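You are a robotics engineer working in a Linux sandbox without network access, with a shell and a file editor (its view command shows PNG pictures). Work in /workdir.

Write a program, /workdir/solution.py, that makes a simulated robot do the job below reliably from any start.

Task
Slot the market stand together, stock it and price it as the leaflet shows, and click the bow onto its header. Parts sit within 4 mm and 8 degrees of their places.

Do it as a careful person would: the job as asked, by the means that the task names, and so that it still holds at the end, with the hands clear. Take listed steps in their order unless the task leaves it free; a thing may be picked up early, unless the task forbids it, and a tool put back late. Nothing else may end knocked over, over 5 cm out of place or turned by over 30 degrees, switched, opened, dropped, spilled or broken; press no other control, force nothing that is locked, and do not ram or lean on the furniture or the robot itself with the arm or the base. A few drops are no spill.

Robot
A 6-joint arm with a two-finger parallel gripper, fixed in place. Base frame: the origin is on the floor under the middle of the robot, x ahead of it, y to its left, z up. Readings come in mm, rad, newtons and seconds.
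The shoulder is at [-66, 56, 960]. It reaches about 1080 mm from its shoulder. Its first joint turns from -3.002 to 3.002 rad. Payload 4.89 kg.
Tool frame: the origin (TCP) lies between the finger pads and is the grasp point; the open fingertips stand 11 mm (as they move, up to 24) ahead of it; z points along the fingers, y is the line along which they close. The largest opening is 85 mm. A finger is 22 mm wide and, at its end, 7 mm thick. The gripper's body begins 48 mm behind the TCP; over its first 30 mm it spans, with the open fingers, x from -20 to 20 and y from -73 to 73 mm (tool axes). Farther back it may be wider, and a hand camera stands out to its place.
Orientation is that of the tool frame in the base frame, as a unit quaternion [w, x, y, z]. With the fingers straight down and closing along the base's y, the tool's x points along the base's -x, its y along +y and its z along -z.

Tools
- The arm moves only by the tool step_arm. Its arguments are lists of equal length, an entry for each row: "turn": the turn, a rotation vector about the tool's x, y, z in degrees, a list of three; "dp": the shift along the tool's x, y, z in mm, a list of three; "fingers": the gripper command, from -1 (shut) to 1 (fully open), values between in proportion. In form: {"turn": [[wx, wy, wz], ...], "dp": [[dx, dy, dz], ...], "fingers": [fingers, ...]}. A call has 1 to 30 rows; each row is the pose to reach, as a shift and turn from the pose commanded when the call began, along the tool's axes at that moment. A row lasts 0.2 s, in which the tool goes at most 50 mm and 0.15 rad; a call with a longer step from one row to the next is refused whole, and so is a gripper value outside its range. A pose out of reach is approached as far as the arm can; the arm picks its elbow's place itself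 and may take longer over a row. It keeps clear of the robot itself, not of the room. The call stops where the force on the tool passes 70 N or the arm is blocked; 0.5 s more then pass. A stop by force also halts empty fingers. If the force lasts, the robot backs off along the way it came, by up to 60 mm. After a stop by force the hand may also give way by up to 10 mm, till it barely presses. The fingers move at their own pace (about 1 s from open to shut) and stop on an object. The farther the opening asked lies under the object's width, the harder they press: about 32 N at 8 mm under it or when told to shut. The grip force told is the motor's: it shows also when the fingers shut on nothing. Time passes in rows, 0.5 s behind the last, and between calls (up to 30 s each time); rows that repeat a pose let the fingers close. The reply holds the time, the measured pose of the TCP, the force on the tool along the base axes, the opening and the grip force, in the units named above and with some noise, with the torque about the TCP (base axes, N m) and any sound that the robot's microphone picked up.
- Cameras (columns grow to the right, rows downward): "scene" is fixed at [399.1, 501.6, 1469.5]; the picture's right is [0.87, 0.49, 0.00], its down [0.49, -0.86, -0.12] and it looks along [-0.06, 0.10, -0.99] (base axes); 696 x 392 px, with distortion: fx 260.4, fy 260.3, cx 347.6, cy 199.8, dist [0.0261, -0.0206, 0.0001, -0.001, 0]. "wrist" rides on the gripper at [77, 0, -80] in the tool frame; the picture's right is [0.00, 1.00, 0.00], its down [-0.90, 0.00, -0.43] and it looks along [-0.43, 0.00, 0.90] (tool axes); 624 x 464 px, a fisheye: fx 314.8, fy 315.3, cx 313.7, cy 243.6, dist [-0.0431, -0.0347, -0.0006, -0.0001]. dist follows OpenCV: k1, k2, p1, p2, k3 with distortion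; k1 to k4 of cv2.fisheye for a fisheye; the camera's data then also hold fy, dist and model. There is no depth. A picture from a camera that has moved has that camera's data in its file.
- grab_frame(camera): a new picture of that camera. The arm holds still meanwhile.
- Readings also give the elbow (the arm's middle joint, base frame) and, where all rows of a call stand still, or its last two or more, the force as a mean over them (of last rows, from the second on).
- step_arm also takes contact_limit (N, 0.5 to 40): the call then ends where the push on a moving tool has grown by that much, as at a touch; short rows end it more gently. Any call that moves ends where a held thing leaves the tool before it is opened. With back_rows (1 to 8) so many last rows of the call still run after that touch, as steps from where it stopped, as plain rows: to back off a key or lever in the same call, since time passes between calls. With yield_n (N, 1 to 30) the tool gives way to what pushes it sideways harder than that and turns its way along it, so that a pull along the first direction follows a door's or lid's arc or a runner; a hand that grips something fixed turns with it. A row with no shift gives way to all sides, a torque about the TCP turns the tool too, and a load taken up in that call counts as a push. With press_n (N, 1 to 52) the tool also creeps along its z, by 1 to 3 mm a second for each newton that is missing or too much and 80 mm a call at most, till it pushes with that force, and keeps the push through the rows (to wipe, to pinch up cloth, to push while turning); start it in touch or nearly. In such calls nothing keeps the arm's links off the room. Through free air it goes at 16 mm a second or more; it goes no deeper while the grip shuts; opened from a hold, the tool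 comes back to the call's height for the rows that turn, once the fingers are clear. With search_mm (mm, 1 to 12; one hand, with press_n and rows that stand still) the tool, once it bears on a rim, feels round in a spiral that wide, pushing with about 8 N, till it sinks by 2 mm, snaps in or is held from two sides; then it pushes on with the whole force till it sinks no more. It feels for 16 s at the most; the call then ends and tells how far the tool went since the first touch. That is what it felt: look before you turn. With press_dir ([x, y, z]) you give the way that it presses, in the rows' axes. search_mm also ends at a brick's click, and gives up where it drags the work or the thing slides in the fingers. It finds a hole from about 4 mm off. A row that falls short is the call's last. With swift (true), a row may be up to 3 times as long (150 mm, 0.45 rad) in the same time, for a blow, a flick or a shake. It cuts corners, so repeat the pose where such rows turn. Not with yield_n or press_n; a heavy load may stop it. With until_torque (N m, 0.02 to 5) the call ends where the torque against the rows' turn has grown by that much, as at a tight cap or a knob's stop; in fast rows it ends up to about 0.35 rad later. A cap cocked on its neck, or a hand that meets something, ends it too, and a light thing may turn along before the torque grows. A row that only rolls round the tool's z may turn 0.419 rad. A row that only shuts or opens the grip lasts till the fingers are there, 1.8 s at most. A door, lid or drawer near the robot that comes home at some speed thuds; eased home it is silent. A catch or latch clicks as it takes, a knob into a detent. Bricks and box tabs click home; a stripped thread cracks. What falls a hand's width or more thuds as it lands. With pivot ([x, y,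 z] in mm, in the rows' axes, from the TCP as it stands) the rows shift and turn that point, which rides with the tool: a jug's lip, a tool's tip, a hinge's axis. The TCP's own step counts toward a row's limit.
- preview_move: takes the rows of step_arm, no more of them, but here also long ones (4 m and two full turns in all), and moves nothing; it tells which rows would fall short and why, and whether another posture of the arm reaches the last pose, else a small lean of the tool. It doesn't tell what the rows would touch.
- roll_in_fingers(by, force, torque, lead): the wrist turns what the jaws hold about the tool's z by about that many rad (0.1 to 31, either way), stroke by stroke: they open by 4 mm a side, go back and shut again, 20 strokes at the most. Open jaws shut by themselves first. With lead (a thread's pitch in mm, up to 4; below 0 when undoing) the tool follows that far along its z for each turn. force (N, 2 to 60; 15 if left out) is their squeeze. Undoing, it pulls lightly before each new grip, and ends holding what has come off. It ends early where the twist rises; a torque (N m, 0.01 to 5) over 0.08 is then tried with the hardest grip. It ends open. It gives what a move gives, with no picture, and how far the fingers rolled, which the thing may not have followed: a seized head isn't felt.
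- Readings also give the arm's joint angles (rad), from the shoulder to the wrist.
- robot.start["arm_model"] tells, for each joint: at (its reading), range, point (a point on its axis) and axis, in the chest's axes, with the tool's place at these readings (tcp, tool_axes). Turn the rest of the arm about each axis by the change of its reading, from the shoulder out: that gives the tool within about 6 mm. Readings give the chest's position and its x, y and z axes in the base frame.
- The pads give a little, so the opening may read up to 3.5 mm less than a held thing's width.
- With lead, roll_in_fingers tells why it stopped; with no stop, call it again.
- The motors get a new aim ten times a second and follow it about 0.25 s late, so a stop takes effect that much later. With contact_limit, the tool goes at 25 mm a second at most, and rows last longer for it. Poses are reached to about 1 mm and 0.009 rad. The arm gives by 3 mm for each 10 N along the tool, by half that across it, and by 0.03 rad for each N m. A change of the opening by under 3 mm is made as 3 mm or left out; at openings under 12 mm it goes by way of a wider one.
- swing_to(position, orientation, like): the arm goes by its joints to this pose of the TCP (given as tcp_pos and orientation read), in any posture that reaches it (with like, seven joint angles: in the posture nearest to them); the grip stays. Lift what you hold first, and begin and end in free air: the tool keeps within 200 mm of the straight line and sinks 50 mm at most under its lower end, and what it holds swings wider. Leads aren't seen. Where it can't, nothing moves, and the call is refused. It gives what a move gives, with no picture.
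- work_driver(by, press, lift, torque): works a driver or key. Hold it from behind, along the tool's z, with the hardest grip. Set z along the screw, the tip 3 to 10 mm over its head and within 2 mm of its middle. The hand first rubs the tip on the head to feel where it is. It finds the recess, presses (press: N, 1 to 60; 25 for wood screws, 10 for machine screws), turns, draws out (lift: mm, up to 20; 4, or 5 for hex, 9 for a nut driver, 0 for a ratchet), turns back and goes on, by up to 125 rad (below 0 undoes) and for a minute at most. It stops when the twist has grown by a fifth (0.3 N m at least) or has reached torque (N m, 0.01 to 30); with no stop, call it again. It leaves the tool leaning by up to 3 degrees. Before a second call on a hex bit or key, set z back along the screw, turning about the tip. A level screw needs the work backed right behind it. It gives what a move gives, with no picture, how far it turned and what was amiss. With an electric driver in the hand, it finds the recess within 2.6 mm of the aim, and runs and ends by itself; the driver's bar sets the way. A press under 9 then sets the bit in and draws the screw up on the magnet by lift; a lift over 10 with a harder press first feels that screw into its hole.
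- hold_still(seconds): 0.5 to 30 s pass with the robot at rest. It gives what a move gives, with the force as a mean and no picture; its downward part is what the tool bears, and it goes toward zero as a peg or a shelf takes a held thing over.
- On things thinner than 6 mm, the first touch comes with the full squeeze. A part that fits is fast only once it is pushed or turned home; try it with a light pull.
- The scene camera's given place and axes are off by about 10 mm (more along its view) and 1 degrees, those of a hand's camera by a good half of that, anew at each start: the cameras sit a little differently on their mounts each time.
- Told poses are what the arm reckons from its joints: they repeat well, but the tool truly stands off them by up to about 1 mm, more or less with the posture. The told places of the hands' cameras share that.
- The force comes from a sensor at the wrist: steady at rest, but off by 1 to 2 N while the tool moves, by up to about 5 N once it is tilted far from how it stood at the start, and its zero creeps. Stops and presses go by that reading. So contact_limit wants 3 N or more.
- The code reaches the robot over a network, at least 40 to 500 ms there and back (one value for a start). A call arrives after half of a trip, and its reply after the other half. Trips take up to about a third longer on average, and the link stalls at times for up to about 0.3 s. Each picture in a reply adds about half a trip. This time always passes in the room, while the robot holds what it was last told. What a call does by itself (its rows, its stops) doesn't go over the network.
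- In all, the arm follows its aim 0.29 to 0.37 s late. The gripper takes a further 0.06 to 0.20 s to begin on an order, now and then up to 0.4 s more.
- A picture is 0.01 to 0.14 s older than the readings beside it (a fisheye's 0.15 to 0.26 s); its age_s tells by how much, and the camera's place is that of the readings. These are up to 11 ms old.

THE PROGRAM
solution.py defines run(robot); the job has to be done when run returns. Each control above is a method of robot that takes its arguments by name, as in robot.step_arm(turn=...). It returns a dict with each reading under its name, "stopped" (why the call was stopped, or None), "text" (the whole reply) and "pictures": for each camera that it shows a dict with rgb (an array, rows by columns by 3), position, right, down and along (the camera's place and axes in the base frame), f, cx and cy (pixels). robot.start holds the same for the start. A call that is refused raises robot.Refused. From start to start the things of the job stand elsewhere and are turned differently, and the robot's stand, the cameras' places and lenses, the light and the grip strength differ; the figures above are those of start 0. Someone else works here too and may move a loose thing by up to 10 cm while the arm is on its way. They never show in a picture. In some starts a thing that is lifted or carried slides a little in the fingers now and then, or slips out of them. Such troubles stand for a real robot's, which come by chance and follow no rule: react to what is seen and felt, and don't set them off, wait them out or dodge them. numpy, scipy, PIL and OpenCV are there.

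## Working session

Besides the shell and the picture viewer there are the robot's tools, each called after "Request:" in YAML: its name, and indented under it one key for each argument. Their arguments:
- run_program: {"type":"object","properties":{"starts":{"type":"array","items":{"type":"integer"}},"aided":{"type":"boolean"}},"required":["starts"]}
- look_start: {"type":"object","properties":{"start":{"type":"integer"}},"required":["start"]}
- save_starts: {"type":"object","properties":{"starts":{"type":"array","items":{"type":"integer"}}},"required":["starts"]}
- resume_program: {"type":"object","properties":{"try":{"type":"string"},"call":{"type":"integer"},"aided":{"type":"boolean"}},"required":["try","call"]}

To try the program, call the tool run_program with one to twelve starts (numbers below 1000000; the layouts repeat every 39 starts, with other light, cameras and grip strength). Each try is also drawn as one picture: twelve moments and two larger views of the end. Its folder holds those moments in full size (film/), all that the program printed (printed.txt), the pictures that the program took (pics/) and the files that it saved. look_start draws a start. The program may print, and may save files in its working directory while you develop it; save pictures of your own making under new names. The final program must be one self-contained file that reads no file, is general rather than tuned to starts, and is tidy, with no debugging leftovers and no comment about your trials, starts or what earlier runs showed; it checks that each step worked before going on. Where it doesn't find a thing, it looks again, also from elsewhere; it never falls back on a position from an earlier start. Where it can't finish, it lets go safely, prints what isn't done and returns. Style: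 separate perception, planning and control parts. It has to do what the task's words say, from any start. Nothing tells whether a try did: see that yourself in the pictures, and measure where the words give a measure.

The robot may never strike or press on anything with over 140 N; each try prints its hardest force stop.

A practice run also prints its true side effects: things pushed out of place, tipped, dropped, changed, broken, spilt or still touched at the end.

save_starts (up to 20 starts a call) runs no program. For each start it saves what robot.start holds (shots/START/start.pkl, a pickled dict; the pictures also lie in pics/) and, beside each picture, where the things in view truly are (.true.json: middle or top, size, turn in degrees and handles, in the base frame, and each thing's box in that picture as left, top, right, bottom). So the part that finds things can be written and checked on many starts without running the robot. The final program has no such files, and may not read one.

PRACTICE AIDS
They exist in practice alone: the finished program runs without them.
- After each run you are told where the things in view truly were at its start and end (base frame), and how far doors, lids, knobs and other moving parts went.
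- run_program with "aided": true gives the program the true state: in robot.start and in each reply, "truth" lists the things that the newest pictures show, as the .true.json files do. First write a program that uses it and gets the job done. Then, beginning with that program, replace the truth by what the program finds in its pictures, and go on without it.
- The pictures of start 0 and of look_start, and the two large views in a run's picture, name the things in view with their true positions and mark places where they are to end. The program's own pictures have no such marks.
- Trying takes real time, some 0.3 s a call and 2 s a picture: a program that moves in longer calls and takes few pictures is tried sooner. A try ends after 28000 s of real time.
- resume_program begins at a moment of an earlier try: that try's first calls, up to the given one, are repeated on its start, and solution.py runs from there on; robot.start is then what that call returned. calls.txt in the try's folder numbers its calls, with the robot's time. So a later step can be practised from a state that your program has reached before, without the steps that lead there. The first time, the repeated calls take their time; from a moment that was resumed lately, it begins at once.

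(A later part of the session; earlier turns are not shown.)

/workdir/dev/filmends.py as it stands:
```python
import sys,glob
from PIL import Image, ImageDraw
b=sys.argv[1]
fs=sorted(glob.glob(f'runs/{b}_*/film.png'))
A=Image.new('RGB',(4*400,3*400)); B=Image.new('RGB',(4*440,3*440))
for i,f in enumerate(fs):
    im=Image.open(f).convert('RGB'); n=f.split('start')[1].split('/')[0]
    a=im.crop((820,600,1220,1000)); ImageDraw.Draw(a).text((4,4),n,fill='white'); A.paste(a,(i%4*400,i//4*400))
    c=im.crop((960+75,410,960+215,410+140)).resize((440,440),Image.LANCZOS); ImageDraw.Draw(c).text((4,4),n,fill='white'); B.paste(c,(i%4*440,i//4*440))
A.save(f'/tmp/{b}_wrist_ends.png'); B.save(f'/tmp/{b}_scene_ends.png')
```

Request:
run_program:
  starts: [400003,400045,400087,400129,400171,400213,400255,400297,400339,400381,400423,400465]

```text
start 400003: the program ran to its end; ended at 1818 s after 1366 calls; force stops 0; side effects: none; picture: runs/069_start400003/film.png
truly, at the start (base frame, mm): plywood stand base middle [468.0, 652.0, 769.0], turned -47.0 degrees; stepped side middle [605.0, 527.0, 884.0], turned -48.0 degrees; stepped side middle [629.0, 500.0, 884.0], turned -48.0 degrees; pink header board middle [818.0, 546.0, 799.0], turned -48.0 degrees; teal name strip middle [796.0, 526.0, 781.0], turned -48.0 degrees; white stand shelf middle [175.0, 823.0, 783.0], turned -46.0 degrees; pink bath fizzer middle [673.0, 386.0, 790.0], turned -48.0 degrees; blue bath fizzer middle [714.0, 339.0, 790.0], turned -48.0 degrees; yellow bath fizzer middle [631.0, 432.0, 790.0], turned -48.0 degrees; yellow price card middle [624.0, 356.0, 792.0], turned -48.0 degrees; white stand shelf middle [236.0, 881.0, 783.0], turned -46.0 degrees; green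 votive candle middle [780.0, 380.0, 793.0], turned 130.0 degrees; orange votive candle middle [680.0, 476.0, 793.0], turned -48.0 degrees; purple votive candle middle [722.0, 430.0, 793.0], turned -48.0 degrees; green price card middle [663.0, 313.0, 792.0], turned -48.0 degrees; white stand shelf middle [297.0, 940.0, 783.0], turned -46.0 degrees
truly, at the end (base frame, mm): plywood stand base middle [455.0, 641.0, 769.0], turned -47.0 degrees; stepped side middle [532.0, 560.0, 883.0], turned -47.0 degrees; stepped side middle [378.0, 722.0, 883.0], turned -47.0 degrees; pink header board middle [531.0, 712.0, 992.0], turned -47.0 degrees; teal name strip middle [380.0, 570.0, 794.0], turned -47.0 degrees; white stand shelf middle [409.0, 598.0, 815.0], turned -47.0 degrees; pink bath fizzer middle [354.0, 655.0, 835.0], turned 16.0 degrees; blue bath fizzer middle [391.0, 617.0, 835.0], turned 103.0 degrees; yellow bath fizzer middle [426.0, 580.0, 835.0], turned 3.0 degrees; yellow price card middle [456.0, 535.0, 836.0], turned -47.0 degrees; white stand shelf middle [453.0, 640.0, 850.0], turned -47.0 degrees; green votive candle middle [399.0, 696.0, 872.0], turned 131.0 degrees; orange votive candle middle [435.0, 658.0, 872.0], turned -124.0 degrees; purple votive candle middle [470.0, 621.0, 872.0], turned -45.0 degrees; green price card middle [501.0, 577.0, 871.0], turned -47.0 degrees; white stand shelf middle [498.0, 682.0, 885.0], turned -47.0 degrees

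start 400045: the program ran to its end; ended at 1269 s after 852 calls; force stops 0; side effects: none; picture: runs/069_start400045/film.png
truly, at the start (base frame, mm): plywood stand base middle [286.0, 640.0, 769.0], turned -44.0 degrees; stepped side middle [416.0, 498.0, 884.0], turned -45.0 degrees; stepped side middle [442.0, 473.0, 884.0], turned -45.0 degrees; pink header board middle [627.0, 528.0, 799.0], turned -45.0 degrees; teal name strip middle [607.0, 508.0, 781.0], turned -45.0 degrees; white stand shelf middle [-21.0, 816.0, 783.0], turned 126.0 degrees; pink bath fizzer middle [491.0, 361.0, 790.0], turned -45.0 degrees; blue bath fizzer middle [535.0, 317.0, 790.0], turned -45.0 degrees; yellow bath fizzer middle [447.0, 404.0, 790.0], turned -45.0 degrees; yellow price card middle [444.0, 328.0, 792.0], turned -45.0 degrees; white stand shelf middle [65.0, 845.0, 783.0], turned -48.0 degrees; green votive candle middle [581.0, 363.0, 793.0], turned -45.0 degrees; orange votive candle middle [494.0, 451.0, 793.0], turned -45.0 degrees; purple votive candle middle [537.0, 407.0, 793.0], turned -45.0 degrees; green price card middle [485.0, 288.0, 792.0], turned -45.0 degrees; white stand shelf middle [128.0, 903.0, 783.0], turned -48.0 degrees
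truly, at the end (base frame, mm): plywood stand base middle [286.0, 640.0, 769.0], turned -44.0 degrees; stepped side middle [366.0, 562.0, 883.0], turned -44.0 degrees; stepped side middle [204.0, 717.0, 883.0], turned -44.0 degrees; pink header board middle [357.0, 714.0, 992.0], turned -44.0 degrees; teal name strip middle [213.0, 564.0, 794.0], turned -44.0 degrees; white stand shelf middle [283.0, 638.0, 850.0], turned -44.0 degrees; pink bath fizzer middle [184.0, 648.0, 835.0], turned 16.0 degrees; blue bath fizzer middle [222.0, 613.0, 835.0], turned -133.0 degrees; yellow bath fizzer middle [260.0, 576.0, 835.0], turned -14.0 degrees; yellow price card middle [291.0, 534.0, 836.0], turned -44.0 degrees; white stand shelf middle [241.0, 594.0, 815.0], turned -44.0 degrees; green votive candle middle [226.0, 691.0, 872.0], turned -43.0 degrees; orange votive candle middle [263.0, 656.0, 872.0], turned -43.0 degrees; purple votive candle middle [302.0, 619.0, 872.0], turned -44.0 degrees; green price card middle [335.0, 578.0, 871.0], turned -44.0 degrees; white stand shelf middle [326.0, 683.0, 885.0], turned -44.0 degrees

start 400087: the program ran to its end; ended at 1387 s after 1024 calls; force stops 0; side effects: none; picture: runs/069_start400087/film.png
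truly, at the start (base frame, mm): plywood stand base middle [297.0, 707.0, 769.0], turned -45.0 degrees; stepped side middle [416.0, 569.0, 884.0], turned -45.0 degrees; stepped side middle [442.0, 543.0, 884.0], turned -45.0 degrees; pink header board middle [627.0, 599.0, 799.0], turned -45.0 degrees; teal name strip middle [607.0, 578.0, 781.0], turned -45.0 degrees; white stand shelf middle [16.0, 858.0, 783.0], turned -45.0 degrees; pink bath fizzer middle [491.0, 431.0, 790.0], turned -45.0 degrees; blue bath fizzer middle [526.0, 379.0, 790.0], turned 151.0 degrees; yellow bath fizzer middle [447.0, 475.0, 790.0], turned -45.0 degrees; yellow price card middle [444.0, 399.0, 792.0], turned -45.0 degrees; white stand shelf middle [76.0, 918.0, 783.0], turned -45.0 degrees; green votive candle middle [581.0, 434.0, 793.0], turned -45.0 degrees; orange votive candle middle [494.0, 522.0, 793.0], turned -45.0 degrees; purple votive candle middle [537.0, 478.0, 793.0], turned -45.0 degrees; green price card middle [485.0, 359.0, 792.0], turned -45.0 degrees; white stand shelf middle [152.0, 945.0, 783.0], turned -45.0 degrees
truly, at the end (base frame, mm): plywood stand base middle [297.0, 707.0, 769.0], turned -45.0 degrees; stepped side middle [375.0, 627.0, 883.0], turned -45.0 degrees; stepped side middle [217.0, 786.0, 883.0], turned -45.0 degrees; pink header board middle [370.0, 779.0, 992.0], turned -45.0 degrees; teal name strip middle [222.0, 633.0, 794.0], turned -45.0 degrees; white stand shelf middle [251.0, 661.0, 815.0], turned -45.0 degrees; pink bath fizzer middle [196.0, 716.0, 835.0], turned 15.0 degrees; blue bath fizzer middle [233.0, 679.0, 835.0], turned -179.0 degrees; yellow bath fizzer middle [270.0, 642.0, 835.0], turned -15.0 degrees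; yellow price card middle [300.0, 600.0, 836.0], turned -45.0 degrees; white stand shelf middle [295.0, 705.0, 850.0], turned -45.0 degrees; green votive candle middle [239.0, 759.0, 872.0], turned -44.0 degrees; orange votive candle middle [275.0, 724.0, 872.0], turned -45.0 degrees; purple votive candle middle [313.0, 686.0, 872.0], turned -45.0 degrees; green price card middle [344.0, 644.0, 871.0], turned -45.0 degrees; white stand shelf middle [339.0, 749.0, 885.0], turned -45.0 degrees

start 400129: the program ran to its end; ended at 1212 s after 902 calls; force stops 0; side effects: none; picture: runs/069_start400129/film.png
truly, at the start (base frame, mm): plywood stand base middle [332.0, 653.0, 769.0], turned -40.0 degrees; stepped side middle [463.0, 532.0, 884.0], turned -45.0 degrees; stepped side middle [488.0, 506.0, 884.0], turned -45.0 degrees; pink header board middle [674.0, 562.0, 799.0], turned -45.0 degrees; teal name strip middle [653.0, 541.0, 781.0], turned -45.0 degrees; white stand shelf middle [39.0, 793.0, 783.0], turned 127.0 degrees; pink bath fizzer middle [538.0, 394.0, 790.0], turned -45.0 degrees; blue bath fizzer middle [581.0, 350.0, 790.0], turned -45.0 degrees; yellow bath fizzer middle [494.0, 438.0, 790.0], turned -45.0 degrees; yellow price card middle [491.0, 362.0, 792.0], turned -45.0 degrees; white stand shelf middle [147.0, 861.0, 783.0], turned -43.0 degrees; green votive candle middle [628.0, 397.0, 793.0], turned -45.0 degrees; orange votive candle middle [540.0, 485.0, 793.0], turned -45.0 degrees; purple votive candle middle [584.0, 441.0, 793.0], turned -45.0 degrees; green price card middle [532.0, 322.0, 792.0], turned -45.0 degrees; white stand shelf middle [171.0, 943.0, 783.0], turned -45.0 degrees
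truly, at the end (base frame, mm): plywood stand base middle [332.0, 653.0, 769.0], turned -40.0 degrees; stepped side middle [417.0, 579.0, 883.0], turned -40.0 degrees; stepped side middle [246.0, 725.0, 883.0], turned -40.0 degrees; pink header board middle [399.0, 731.0, 992.0], turned -40.0 degrees; teal name strip middle [264.0, 573.0, 794.0], turned -40.0 degrees; white stand shelf middle [290.0, 604.0, 815.0], turned -40.0 degrees; pink bath fizzer middle [231.0, 655.0, 835.0], turned 21.0 degrees; blue bath fizzer middle [270.0, 621.0, 835.0], turned 80.0 degrees; yellow bath fizzer middle [311.0, 587.0, 835.0], turned -10.0 degrees; yellow price card middle [345.0, 547.0, 836.0], turned -40.0 degrees; white stand shelf middle [330.0, 651.0, 850.0], turned -40.0 degrees; green votive candle middle [269.0, 701.0, 872.0], turned -39.0 degrees; orange votive candle middle [309.0, 667.0, 872.0], turned -40.0 degrees; purple votive candle middle [349.0, 633.0, 872.0], turned -40.0 degrees; green price card middle [384.0, 593.0, 871.0], turned -40.0 degrees; white stand shelf middle [371.0, 698.0, 885.0], turned -40.0 degrees

start 400171: the program ran to its end; ended at 1388 s after 965 calls; force stops 0; side effects: none; picture: runs/069_start400171/film.png
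truly, at the start (base frame, mm): plywood stand base middle [510.0, 676.0, 769.0], turned -46.0 degrees; stepped side middle [638.0, 559.0, 884.0], turned -45.0 degrees; stepped side middle [663.0, 533.0, 884.0], turned -45.0 degrees; pink header board middle [849.0, 590.0, 799.0], turned -45.0 degrees; teal name strip middle [828.0, 569.0, 781.0], turned -45.0 degrees; white stand shelf middle [203.0, 842.0, 783.0], turned 134.0 degrees; pink bath fizzer middle [713.0, 422.0, 790.0], turned -45.0 degrees; blue bath fizzer middle [757.0, 378.0, 790.0], turned -45.0 degrees; yellow bath fizzer middle [669.0, 465.0, 790.0], turned -45.0 degrees; yellow price card middle [667.0, 389.0, 792.0], turned -45.0 degrees; white stand shelf middle [297.0, 891.0, 783.0], turned -46.0 degrees; green votive candle middle [803.0, 425.0, 793.0], turned -45.0 degrees; orange votive candle middle [715.0, 512.0, 793.0], turned -45.0 degrees; purple votive candle middle [759.0, 468.0, 793.0], turned -45.0 degrees; green price card middle [707.0, 349.0, 792.0], turned -45.0 degrees; white stand shelf middle [358.0, 950.0, 783.0], turned -46.0 degrees
truly, at the end (base frame, mm): plywood stand base middle [483.0, 649.0, 769.0], turned -46.0 degrees; stepped side middle [561.0, 569.0, 883.0], turned -46.0 degrees; stepped side middle [405.0, 730.0, 883.0], turned -46.0 degrees; pink header board middle [849.0, 590.0, 799.0], turned -45.0 degrees; teal name strip middle [409.0, 577.0, 794.0], turned -46.0 degrees; white stand shelf middle [437.0, 605.0, 815.0], turned -46.0 degrees; pink bath fizzer middle [382.0, 661.0, 835.0], turned 14.0 degrees; blue bath fizzer middle [420.0, 624.0, 835.0], turned 15.0 degrees; yellow bath fizzer middle [456.0, 586.0, 835.0], turned 15.0 degrees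; yellow price card middle [486.0, 544.0, 836.0], turned -46.0 degrees; white stand shelf middle [482.0, 648.0, 850.0], turned -46.0 degrees; green votive candle middle [429.0, 704.0, 872.0], turned -45.0 degrees; orange votive candle middle [465.0, 667.0, 872.0], turned -45.0 degrees; purple votive candle middle [501.0, 629.0, 872.0], turned -47.0 degrees; green price card middle [531.0, 587.0, 871.0], turned -46.0 degrees; white stand shelf middle [527.0, 692.0, 885.0], turned -46.0 degrees
Not done: header, as there is no way to take it.
Not done: bow, as what it rests on is missing.

start 400213: the program ran to its end; ended at 1523 s after 1000 calls; force stops 0; side effects: none; picture: runs/069_start400213/film.png
truly, at the start (base frame, mm): plywood stand base middle [403.0, 601.0, 769.0], turned -45.0 degrees; stepped side middle [518.0, 452.0, 884.0], turned -45.0 degrees; stepped side middle [543.0, 426.0, 884.0], turned -45.0 degrees; pink header board middle [729.0, 480.0, 799.0], turned -45.0 degrees; teal name strip middle [708.0, 460.0, 781.0], turned -45.0 degrees; white stand shelf middle [129.0, 709.0, 783.0], turned 145.0 degrees; pink bath fizzer middle [591.0, 314.0, 790.0], turned -45.0 degrees; blue bath fizzer middle [635.0, 270.0, 790.0], turned -45.0 degrees; yellow bath fizzer middle [548.0, 358.0, 790.0], turned -45.0 degrees; yellow price card middle [544.0, 282.0, 792.0], turned -45.0 degrees; white stand shelf middle [182.0, 812.0, 783.0], turned -45.0 degrees; green votive candle middle [682.0, 316.0, 793.0], turned -45.0 degrees; orange votive candle middle [595.0, 404.0, 793.0], turned -45.0 degrees; purple votive candle middle [638.0, 360.0, 793.0], turned -45.0 degrees; green price card middle [584.0, 241.0, 792.0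], turned -45.0 degrees; white stand shelf middle [243.0, 872.0, 783.0], turned -45.0 degrees
truly, at the end (base frame, mm): plywood stand base middle [403.0, 601.0, 769.0], turned -45.0 degrees; stepped side middle [482.0, 521.0, 883.0], turned -45.0 degrees; stepped side middle [324.0, 680.0, 883.0], turned -45.0 degrees; pink header board middle [476.0, 674.0, 992.0], turned -45.0 degrees; teal name strip middle [329.0, 527.0, 794.0], turned -45.0 degrees; white stand shelf middle [401.0, 599.0, 850.0], turned -45.0 degrees; pink bath fizzer middle [303.0, 611.0, 835.0], turned 16.0 degrees; blue bath fizzer middle [339.0, 575.0, 835.0], turned -135.0 degrees; yellow bath fizzer middle [377.0, 537.0, 835.0], turned 15.0 degrees; yellow price card middle [408.0, 496.0, 836.0], turned -45.0 degrees; white stand shelf middle [358.0, 556.0, 815.0], turned -45.0 degrees; green votive candle middle [346.0, 654.0, 872.0], turned -44.0 degrees; orange votive candle middle [383.0, 618.0, 872.0], turned -94.0 degrees; purple votive candle middle [420.0, 580.0, 872.0], turned -47.0 degrees; green price card middle [449.0, 537.0, 871.0], turned -45.0 degrees; white stand shelf middle [446.0, 643.0, 885.0], turned -46.0 degrees

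start 400255: the program ran to its end; ended at 1578 s after 1006 calls; force stops 0; side effects: none; picture: runs/069_start400255/film.png
truly, at the start (base frame, mm): plywood stand base middle [283.0, 693.0, 769.0], turned -50.0 degrees; stepped side middle [419.0, 566.0, 884.0], turned -48.0 degrees; stepped side middle [443.0, 540.0, 884.0], turned -48.0 degrees; pink header board middle [631.0, 586.0, 799.0], turned -48.0 degrees; teal name strip middle [610.0, 567.0, 781.0], turned -48.0 degrees; white stand shelf middle [10.0, 851.0, 783.0], turned -43.0 degrees; pink bath fizzer middle [487.0, 425.0, 790.0], turned -48.0 degrees; blue bath fizzer middle [529.0, 380.0, 790.0], turned -48.0 degrees; yellow bath fizzer middle [445.0, 471.0, 790.0], turned -48.0 degrees; yellow price card middle [439.0, 395.0, 792.0], turned -48.0 degrees; white stand shelf middle [68.0, 913.0, 783.0], turned -43.0 degrees; green votive candle middle [592.0, 403.0, 793.0], turned -141.0 degrees; orange votive candle middle [494.0, 516.0, 793.0], turned -48.0 degrees; purple votive candle middle [536.0, 470.0, 793.0], turned -48.0 degrees; green price card middle [477.0, 353.0, 792.0], turned -48.0 degrees; white stand shelf middle [126.0, 976.0, 783.0], turned -43.0 degrees
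truly, at the end (base frame, mm): plywood stand base middle [283.0, 693.0, 769.0], turned -50.0 degrees; stepped side middle [355.0, 607.0, 883.0], turned -50.0 degrees; stepped side middle [210.0, 777.0, 883.0], turned -50.0 degrees; pink header board middle [361.0, 760.0, 992.0], turned -50.0 degrees; teal name strip middle [203.0, 625.0, 794.0], turned -49.0 degrees; white stand shelf middle [234.0, 651.0, 815.0], turned -50.0 degrees; pink bath fizzer middle [183.0, 710.0, 835.0], turned 9.0 degrees; blue bath fizzer middle [217.0, 671.0, 835.0], turned 71.0 degrees; yellow bath fizzer middle [251.0, 630.0, 835.0], turned -19.0 degrees; yellow price card middle [278.0, 586.0, 836.0], turned -50.0 degrees; white stand shelf middle [281.0, 690.0, 850.0], turned -50.0 degrees; green votive candle middle [230.0, 750.0, 872.0], turned -139.0 degrees; orange votive candle middle [264.0, 709.0, 872.0], turned -50.0 degrees; purple votive candle middle [298.0, 669.0, 872.0], turned -54.0 degrees; green price card middle [325.0, 626.0, 871.0], turned -50.0 degrees; white stand shelf middle [328.0, 731.0, 885.0], turned -50.0 degrees

start 400297: the program ran to its end; ended at 1690 s after 1024 calls; force stops 0; side effects: none; picture: runs/069_start400297/film.png
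truly, at the start (base frame, mm): plywood stand base middle [325.0, 595.0, 769.0], turned -44.0 degrees; stepped side middle [451.0, 463.0, 884.0], turned -45.0 degrees; stepped side middle [477.0, 437.0, 884.0], turned -45.0 degrees; pink header board middle [663.0, 493.0, 799.0], turned -45.0 degrees; teal name strip middle [642.0, 472.0, 781.0], turned -45.0 degrees; white stand shelf middle [26.0, 774.0, 783.0], turned -44.0 degrees; pink bath fizzer middle [526.0, 325.0, 790.0], turned -45.0 degrees; blue bath fizzer middle [570.0, 281.0, 790.0], turned -45.0 degrees; yellow bath fizzer middle [482.0, 369.0, 790.0], turned -45.0 degrees; yellow price card middle [480.0, 293.0, 792.0], turned -45.0 degrees; white stand shelf middle [85.0, 835.0, 783.0], turned -44.0 degrees; green votive candle middle [621.0, 315.0, 793.0], turned 144.0 degrees; orange votive candle middle [529.0, 416.0, 793.0], turned -45.0 degrees; purple votive candle middle [572.0, 383.0, 793.0], turned 46.0 degrees; green price card middle [520.0, 253.0, 792.0], turned -45.0 degrees; white stand shelf middle [145.0, 896.0, 783.0], turned -44.0 degrees
truly, at the end (base frame, mm): plywood stand base middle [325.0, 595.0, 769.0], turned -45.0 degrees; stepped side middle [405.0, 517.0, 883.0], turned -45.0 degrees; stepped side middle [245.0, 673.0, 883.0], turned -45.0 degrees; pink header board middle [398.0, 669.0, 992.0], turned -44.0 degrees; teal name strip middle [252.0, 521.0, 794.0], turned -44.0 degrees; white stand shelf middle [281.0, 550.0, 815.0], turned -44.0 degrees; pink bath fizzer middle [225.0, 604.0, 835.0], turned 17.0 degrees; blue bath fizzer middle [262.0, 568.0, 835.0], turned 45.0 degrees; yellow bath fizzer middle [300.0, 531.0, 835.0], turned 14.0 degrees; yellow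 price card middle [332.0, 490.0, 836.0], turned -44.0 degrees; white stand shelf middle [323.0, 593.0, 850.0], turned -44.0 degrees; green votive candle middle [267.0, 647.0, 872.0], turned 145.0 degrees; orange votive candle middle [304.0, 612.0, 872.0], turned -44.0 degrees; purple votive candle middle [342.0, 574.0, 872.0], turned 45.0 degrees; green price card middle [373.0, 533.0, 871.0], turned -44.0 degrees; white stand shelf middle [368.0, 638.0, 885.0], turned -44.0 degrees

start 400339: the program ran to its end; ended at 1171 s after 887 calls; force stops 0; side effects: none; picture: runs/069_start400339/film.png
truly, at the start (base frame, mm): plywood stand base middle [272.0, 629.0, 769.0], turned -46.0 degrees; stepped side middle [416.0, 498.0, 884.0], turned -45.0 degrees; stepped side middle [441.0, 473.0, 884.0], turned -45.0 degrees; pink header board middle [627.0, 528.0, 799.0], turned -45.0 degrees; teal name strip middle [606.0, 508.0, 781.0], turned -45.0 degrees; white stand shelf middle [1.0, 790.0, 783.0], turned -43.0 degrees; pink bath fizzer middle [491.0, 361.0, 790.0], turned -45.0 degrees; blue bath fizzer middle [534.0, 317.0, 790.0], turned -45.0 degrees; yellow bath fizzer middle [447.0, 405.0, 790.0], turned -45.0 degrees; yellow price card middle [444.0, 329.0, 792.0], turned -45.0 degrees; white stand shelf middle [60.0, 851.0, 783.0], turned -43.0 degrees; green votive candle middle [581.0, 364.0, 793.0], turned -45.0 degrees; orange votive candle middle [493.0, 451.0, 793.0], turned -45.0 degrees; purple votive candle middle [537.0, 408.0, 793.0], turned -45.0 degrees; green price card middle [485.0, 288.0, 792.0], turned -45.0 degrees; white stand shelf middle [118.0, 913.0, 783.0], turned -43.0 degrees
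truly, at the end (base frame, mm): plywood stand base middle [272.0, 629.0, 769.0], turned -46.0 degrees; stepped side middle [350.0, 549.0, 883.0], turned -46.0 degrees; stepped side middle [193.0, 708.0, 883.0], turned -46.0 degrees; pink header board middle [346.0, 700.0, 992.0], turned -45.0 degrees; teal name strip middle [197.0, 555.0, 794.0], turned -45.0 degrees; white stand shelf middle [226.0, 584.0, 815.0], turned -45.0 degrees; pink bath fizzer middle [171.0, 639.0, 835.0], turned 16.0 degrees; blue bath fizzer middle [209.0, 603.0, 835.0], turned 15.0 degrees; yellow bath fizzer middle [245.0, 565.0, 835.0], turned -15.0 degrees; yellow price card middle [276.0, 524.0, 836.0], turned -45.0 degrees; white stand shelf middle [270.0, 627.0, 850.0], turned -45.0 degrees; green votive candle middle [215.0, 682.0, 872.0], turned -44.0 degrees; orange votive candle middle [251.0, 645.0, 872.0], turned -48.0 degrees; purple votive candle middle [287.0, 609.0, 872.0], turned -45.0 degrees; green price card middle [317.0, 564.0, 871.0], turned -45.0 degrees; white stand shelf middle [315.0, 671.0, 885.0], turned -45.0 degrees

start 400381: the program ran to its end; ended at 1151 s after 880 calls; force stops 0; side effects: none; picture: runs/069_start400381/film.png
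truly, at the start (base frame, mm): plywood stand base middle [314.0, 671.0, 769.0], turned -43.0 degrees; stepped side middle [441.0, 516.0, 884.0], turned -42.0 degrees; stepped side middle [467.0, 492.0, 884.0], turned -42.0 degrees; pink header board middle [650.0, 556.0, 799.0], turned -42.0 degrees; teal name strip middle [631.0, 535.0, 781.0], turned -42.0 degrees; white stand shelf middle [25.0, 838.0, 783.0], turned -43.0 degrees; pink bath fizzer middle [521.0, 382.0, 790.0], turned -42.0 degrees; blue bath fizzer middle [567.0, 341.0, 790.0], turned -42.0 degrees; yellow bath fizzer middle [476.0, 424.0, 790.0], turned -42.0 degrees; yellow price card middle [476.0, 348.0, 792.0], turned -42.0 degrees; white stand shelf middle [83.0, 900.0, 783.0], turned -43.0 degrees; green votive candle middle [612.0, 389.0, 793.0], turned -42.0 degrees; orange votive candle middle [520.0, 473.0, 793.0], turned -42.0 degrees; purple votive candle middle [566.0, 431.0, 793.0], turned -42.0 degrees; green price card middle [519.0, 310.0, 792.0], turned -42.0 degrees; white stand shelf middle [140.0, 963.0, 783.0], turned -43.0 degrees
truly, at the end (base frame, mm): plywood stand base middle [314.0, 671.0, 769.0], turned -43.0 degrees; stepped side middle [396.0, 595.0, 883.0], turned -43.0 degrees; stepped side middle [232.0, 747.0, 883.0], turned -43.0 degrees; pink header board middle [385.0, 747.0, 992.0], turned -43.0 degrees; teal name strip middle [244.0, 595.0, 794.0], turned -43.0 degrees; white stand shelf middle [271.0, 625.0, 815.0], turned -43.0 degrees; pink bath fizzer middle [214.0, 678.0, 835.0], turned 18.0 degrees; blue bath fizzer middle [252.0, 642.0, 835.0], turned 78.0 degrees; yellow bath fizzer middle [291.0, 607.0, 835.0], turned 17.0 degrees;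 yellow price card middle [323.0, 567.0, 836.0], turned -43.0 degrees; white stand shelf middle [313.0, 671.0, 850.0], turned -43.0 degrees; green votive candle middle [255.0, 724.0, 872.0], turned -43.0 degrees; orange votive candle middle [294.0, 688.0, 872.0], turned -46.0 degrees; purple votive candle middle [331.0, 654.0, 872.0], turned -41.0 degrees; green price card middle [366.0, 612.0, 871.0], turned -43.0 degrees; white stand shelf middle [356.0, 716.0, 885.0], turned -43.0 degrees

start 400423: the program ran to its end; ended at 1723 s after 1025 calls; force stops 0; side effects: none; picture: runs/069_start400423/film.png
truly, at the start (base frame, mm): plywood stand base middle [492.0, 622.0, 769.0], turned -47.0 degrees; stepped side middle [628.0, 498.0, 884.0], turned -45.0 degrees; stepped side middle [654.0, 473.0, 884.0], turned -45.0 degrees; pink header board middle [839.0, 529.0, 799.0], turned -45.0 degrees; teal name strip middle [819.0, 508.0, 781.0], turned -45.0 degrees; white stand shelf middle [190.0, 808.0, 783.0], turned -40.0 degrees; pink bath fizzer middle [703.0, 361.0, 790.0], turned -45.0 degrees; blue bath fizzer middle [747.0, 317.0, 790.0], turned -45.0 degrees; yellow bath fizzer middle [659.0, 405.0, 790.0], turned -45.0 degrees; yellow price card middle [656.0, 329.0, 792.0], turned -45.0 degrees; white stand shelf middle [245.0, 873.0, 783.0], turned -40.0 degrees; green votive candle middle [793.0, 364.0, 793.0], turned -45.0 degrees; orange votive candle middle [706.0, 451.0, 793.0], turned -45.0 degrees; purple votive candle middle [754.0, 414.0, 793.0], turned 54.0 degrees; green price card middle [697.0, 288.0, 792.0], turned -45.0 degrees; white stand shelf middle [300.0, 938.0, 783.0], turned -40.0 degrees
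truly, at the end (base frame, mm): plywood stand base middle [480.0, 611.0, 769.0], turned -47.0 degrees; stepped side middle [402.0, 692.0, 883.0], turned -47.0 degrees; stepped side middle [556.0, 529.0, 883.0], turned -47.0 degrees; pink header board middle [555.0, 682.0, 992.0], turned -47.0 degrees; teal name strip middle [404.0, 539.0, 794.0], turned -47.0 degrees; white stand shelf middle [432.0, 567.0, 815.0], turned -47.0 degrees; pink bath fizzer middle [379.0, 624.0, 835.0], turned 13.0 degrees; blue bath fizzer middle [415.0, 586.0, 835.0], turned 13.0 degrees; yellow bath fizzer middle [451.0, 547.0, 835.0], turned 14.0 degrees; yellow price card middle [480.0, 505.0, 836.0], turned -47.0 degrees; white stand shelf middle [478.0, 609.0, 850.0], turned -47.0 degrees; green votive candle middle [424.0, 665.0, 872.0], turned -46.0 degrees; orange votive candle middle [461.0, 627.0, 872.0], turned -49.0 degrees; purple votive candle middle [496.0, 590.0, 872.0], turned 89.0 degrees; green price card middle [526.0, 548.0, 871.0], turned -47.0 degrees; white stand shelf middle [523.0, 651.0, 885.0], turned -47.0 degrees

start 400465: the program ran to its end; ended at 1734 s after 1061 calls; force stops 0; side effects: none; picture: runs/069_start400465/film.png
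truly, at the start (base frame, mm): plywood stand base middle [402.0, 646.0, 769.0], turned -42.0 degrees; stepped side middle [533.0, 525.0, 884.0], turned -44.0 degrees; stepped side middle [559.0, 501.0, 884.0], turned -44.0 degrees; pink header board middle [744.0, 560.0, 799.0], turned -44.0 degrees; teal name strip middle [724.0, 539.0, 781.0], turned -44.0 degrees; white stand shelf middle [79.0, 848.0, 783.0], turned -48.0 degrees; pink bath fizzer middle [611.0, 390.0, 790.0], turned -44.0 degrees; blue bath fizzer middle [656.0, 347.0, 790.0], turned -44.0 degrees; yellow bath fizzer middle [566.0, 433.0, 790.0], turned -44.0 degrees; yellow price card middle [565.0, 356.0, 792.0], turned -44.0 degrees; white stand shelf middle [142.0, 905.0, 783.0], turned -48.0 degrees; green votive candle middle [702.0, 395.0, 793.0], turned -44.0 degrees; orange votive candle middle [612.0, 480.0, 793.0], turned -44.0 degrees; purple votive candle middle [657.0, 437.0, 793.0], turned -44.0 degrees; green price card middle [607.0, 317.0, 792.0], turned -44.0 degrees; white stand shelf middle [205.0, 962.0, 783.0], turned -48.0 degrees
truly, at the end (base frame, mm): plywood stand base middle [402.0, 646.0, 769.0], turned -42.0 degrees; stepped side middle [484.0, 571.0, 883.0], turned -42.0 degrees; stepped side middle [318.0, 721.0, 883.0], turned -42.0 degrees; pink header board middle [470.0, 724.0, 992.0], turned -42.0 degrees; teal name strip middle [332.0, 569.0, 794.0], turned -42.0 degrees; white stand shelf middle [359.0, 599.0, 815.0], turned -42.0 degrees; pink bath fizzer middle [301.0, 652.0, 835.0], turned 18.0 degrees; blue bath fizzer middle [340.0, 617.0, 835.0], turned -72.0 degrees; yellow bath fizzer middle [379.0, 582.0, 835.0], turned 19.0 degrees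; yellow price card middle [412.0, 541.0, 836.0], turned -42.0 degrees; white stand shelf middle [400.0, 644.0, 850.0], turned -42.0 degrees; green votive candle middle [341.0, 696.0, 872.0], turned -40.0 degrees; orange votive candle middle [379.0, 662.0, 872.0], turned -42.0 degrees; purple votive candle middle [418.0, 626.0, 872.0], turned -42.0 degrees; green price card middle [451.0, 585.0, 871.0], turned -42.0 degrees; white stand shelf middle [441.0, 691.0, 885.0], turned -42.0 degrees
```

```bash
cd /workdir && python3 dev/filmends.py 069 && ls runs | tail -14 && cat runs/069_start400171/printed.txt && tail -30 runs/069_start400171/calls.txt && cat dev/u5.py && cat dev/u9.py
```

```text
067_start300341
068_start300341
069_start400003
069_start400045
069_start400087
069_start400129
069_start400171
069_start400213
069_start400255
069_start400297
069_start400339
069_start400381
069_start400423
069_start400465
Not done: header, as there is no way to take it.
Not done: bow, as what it rests on is missing.
936 1337.8 s grab_frame
937 1339.0 s step_arm
938 1341.4 s step_arm
939 1342.4 s step_arm
940 1342.6 s grab_frame
941 1347.8 s step_arm
942 1349.6 s step_arm
943 1354.0 s step_arm
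944 1355.0 s step_arm
945 1355.3 s grab_frame
946 1356.4 s step_arm
947 1358.0 s step_arm
948 1359.0 s step_arm
949 1359.3 s grab_frame
950 1360.9 s step_arm
951 1361.8 s step_arm
952 1366.2 s step_arm
953 1367.6 s step_arm
954 1368.8 s step_arm
955 1372.4 s step_arm
956 1374.4 s step_arm
957 1375.4 s step_arm
958 1376.4 s step_arm
959 1376.6 s grab_frame
960 1377.8 s step_arm
961 1380.5 s step_arm
962 1381.5 s step_arm
963 1381.8 s grab_frame
964 1383.5 s step_arm
965 1387.9 s step_arm
exec(open('/workdir/dev/lib2.py').read())
def restore(f):
    d=pickle.load(open(f,'rb')); d=d.get('state',d); c=Scene(); c.camera.mount,c.camera.white=d['mount'],d['white']
    for t,p in zip(c.things,d['poses']): t.pose=p
    for p,k in zip(c.places,d['placed']): p.part=None if k is None else c.parts[k]
    return c
def state_at(run,name):
    import re
    k=int(re.search(r'FILL %s after call (\d+)'%name,open(run+'/log.txt').read()).group(1)); return restore(run+'/s%04d.pkl'%k)
def desc(p,pose): return p and 'cost %.1f tip %s w%d open %.0f att %s->%s'%(p.cost,apply(p.grip,[0,0,tip_depth(p.width)]).round(),p.width,p.opening,attitude(pose@p.grip).round(),attitude(p.goal@p.grip).round())
def routed(c,part,pose,p,T):
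    a=raised(pose@p.grip,16); o=raised(p.goal@p.grip,HANDLING[part.shape].entry+18); o=o if posture(o)[0]>4 else raised(o,-10)
    for a,sag in itertools.product((a,plan_extraction(a,T,apply(inv(p.grip),part.shape.skin))),(14,7,0)):
        r=route(a,o,T,p.width,5,apply(inv(p.grip),part.shape.skin),sag)
        if r is not None: return 'route %d top %.0f'%(len(r),r[:,2,3].max())
    return 'NO ROUTE'
if __name__=='__main__' and len(sys.argv)>1:
  for run in sys.argv[1:]:
    for name,shape,rel in (('header',HEADER,shift(-150,155,3)@turn(X,-90)),('name strip',STRIP,shift(-300,-30,21)@turn(X,90))):
        c=state_at(run,name); part=c.loose(shape)[0]; place=next(p for p in c.places if p.shape is shape)
        part.pose=c.tray.pose@rel if shape is HEADER else c.tray.pose@shift(-150,160,3)@turn(X,-90)
        T=Terrain(c,[t for t in c.things if t is not part]); t=time.time()
        p=plan_regrip(part,goals_in(place),c,T,[]); print(run[-6:],name,'r=%.0f'%np.hypot(*part.middle[:2]),desc(p,part.pose),p and routed(c,part,part.pose,p,T),'%.1fs'%(time.time()-t))
        if p: q=plan_move(part,p.goal,goals_in(place),T); print('      then',desc(q,p.goal),routed(c,part,p.goal,q,T))
import sys
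sys.argv=sys.argv[:1]
exec(open('/workdir/dev/u5.py').read())
import re
t=time.time(); grips(STRIP); grips(HEADER); print('grips',time.time()-t)
for run in sorted(glob.glob('runs/063*'))+sorted(glob.glob('runs/060*')):
    L=open(run+'/log.txt').read(); o=[]
    for name,shape in (('name strip',STRIP),('header',HEADER)):
        c=state_at(run,name); part=c.loose(shape)[0]; place=next(p for p in c.places if p.shape is shape)
        T=Terrain(c,[t for t in c.things if t is not part])
        p=plan_move(part,part.pose,goals_in(place),T); old=re.search(r'MOVE %s cost (\S+)'%name,L).group(1)
        s='%s old %s new %s w%s'%(name[-6:],old,p and '%.1f'%p.cost,p and p.width)
        if p is None or p.cost>9:
            q=plan_regrip(part,goals_in(place),c,T,[]); s+=' regrip %s'%(q and '%.1f'%q.cost)
        o.append(s)
    print(run[5:],' | '.join(o))
```

```bash
cd /workdir && grep -n "pull" src/p4* src/p6* | head -80; grep -n -i "pull\|header" runs/060_start7402/printed.txt | cut -c1-250 | head -40
```

```text
src/p4.py:341:def plan_pulls(board, place, terrain, stand_pulls):
src/p4.py:342:    """How far to pull the stand and the tray towards the table's front, so that the arm can set a board."""
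src/p4.py:344:    for stand, tray in sorted(itertools.product(stand_pulls, (0, 25, 50, 80)), key=lambda pair: pair[0] + 2 * pair[1]):
src/p4.py:349:    note('pulls', board.name, [(round(float(c), 1), s, t) for c, s, t in trials])  #DEV
src/p6.py:450:        note('  pulled', support, show(group[0].pose, poses[0]), show(group[0].pose, before))  #DEV
src/p6.py:464:        """Before a place is filled, pulls the stand by a shelf or the tray by a card holder, if a board needs that."""
src/p6.py:472:        stand, tray = plan_pulls(boards[0], wanted, terrain, (0, 20, 40) if by_stand and shelves else (0,))
src/p6.py:476:            self.pull_tray(tray)
src/p6.py:478:    def pull_tray(self, far):
src/p6.py:489:            self.pull_tray(22)
```

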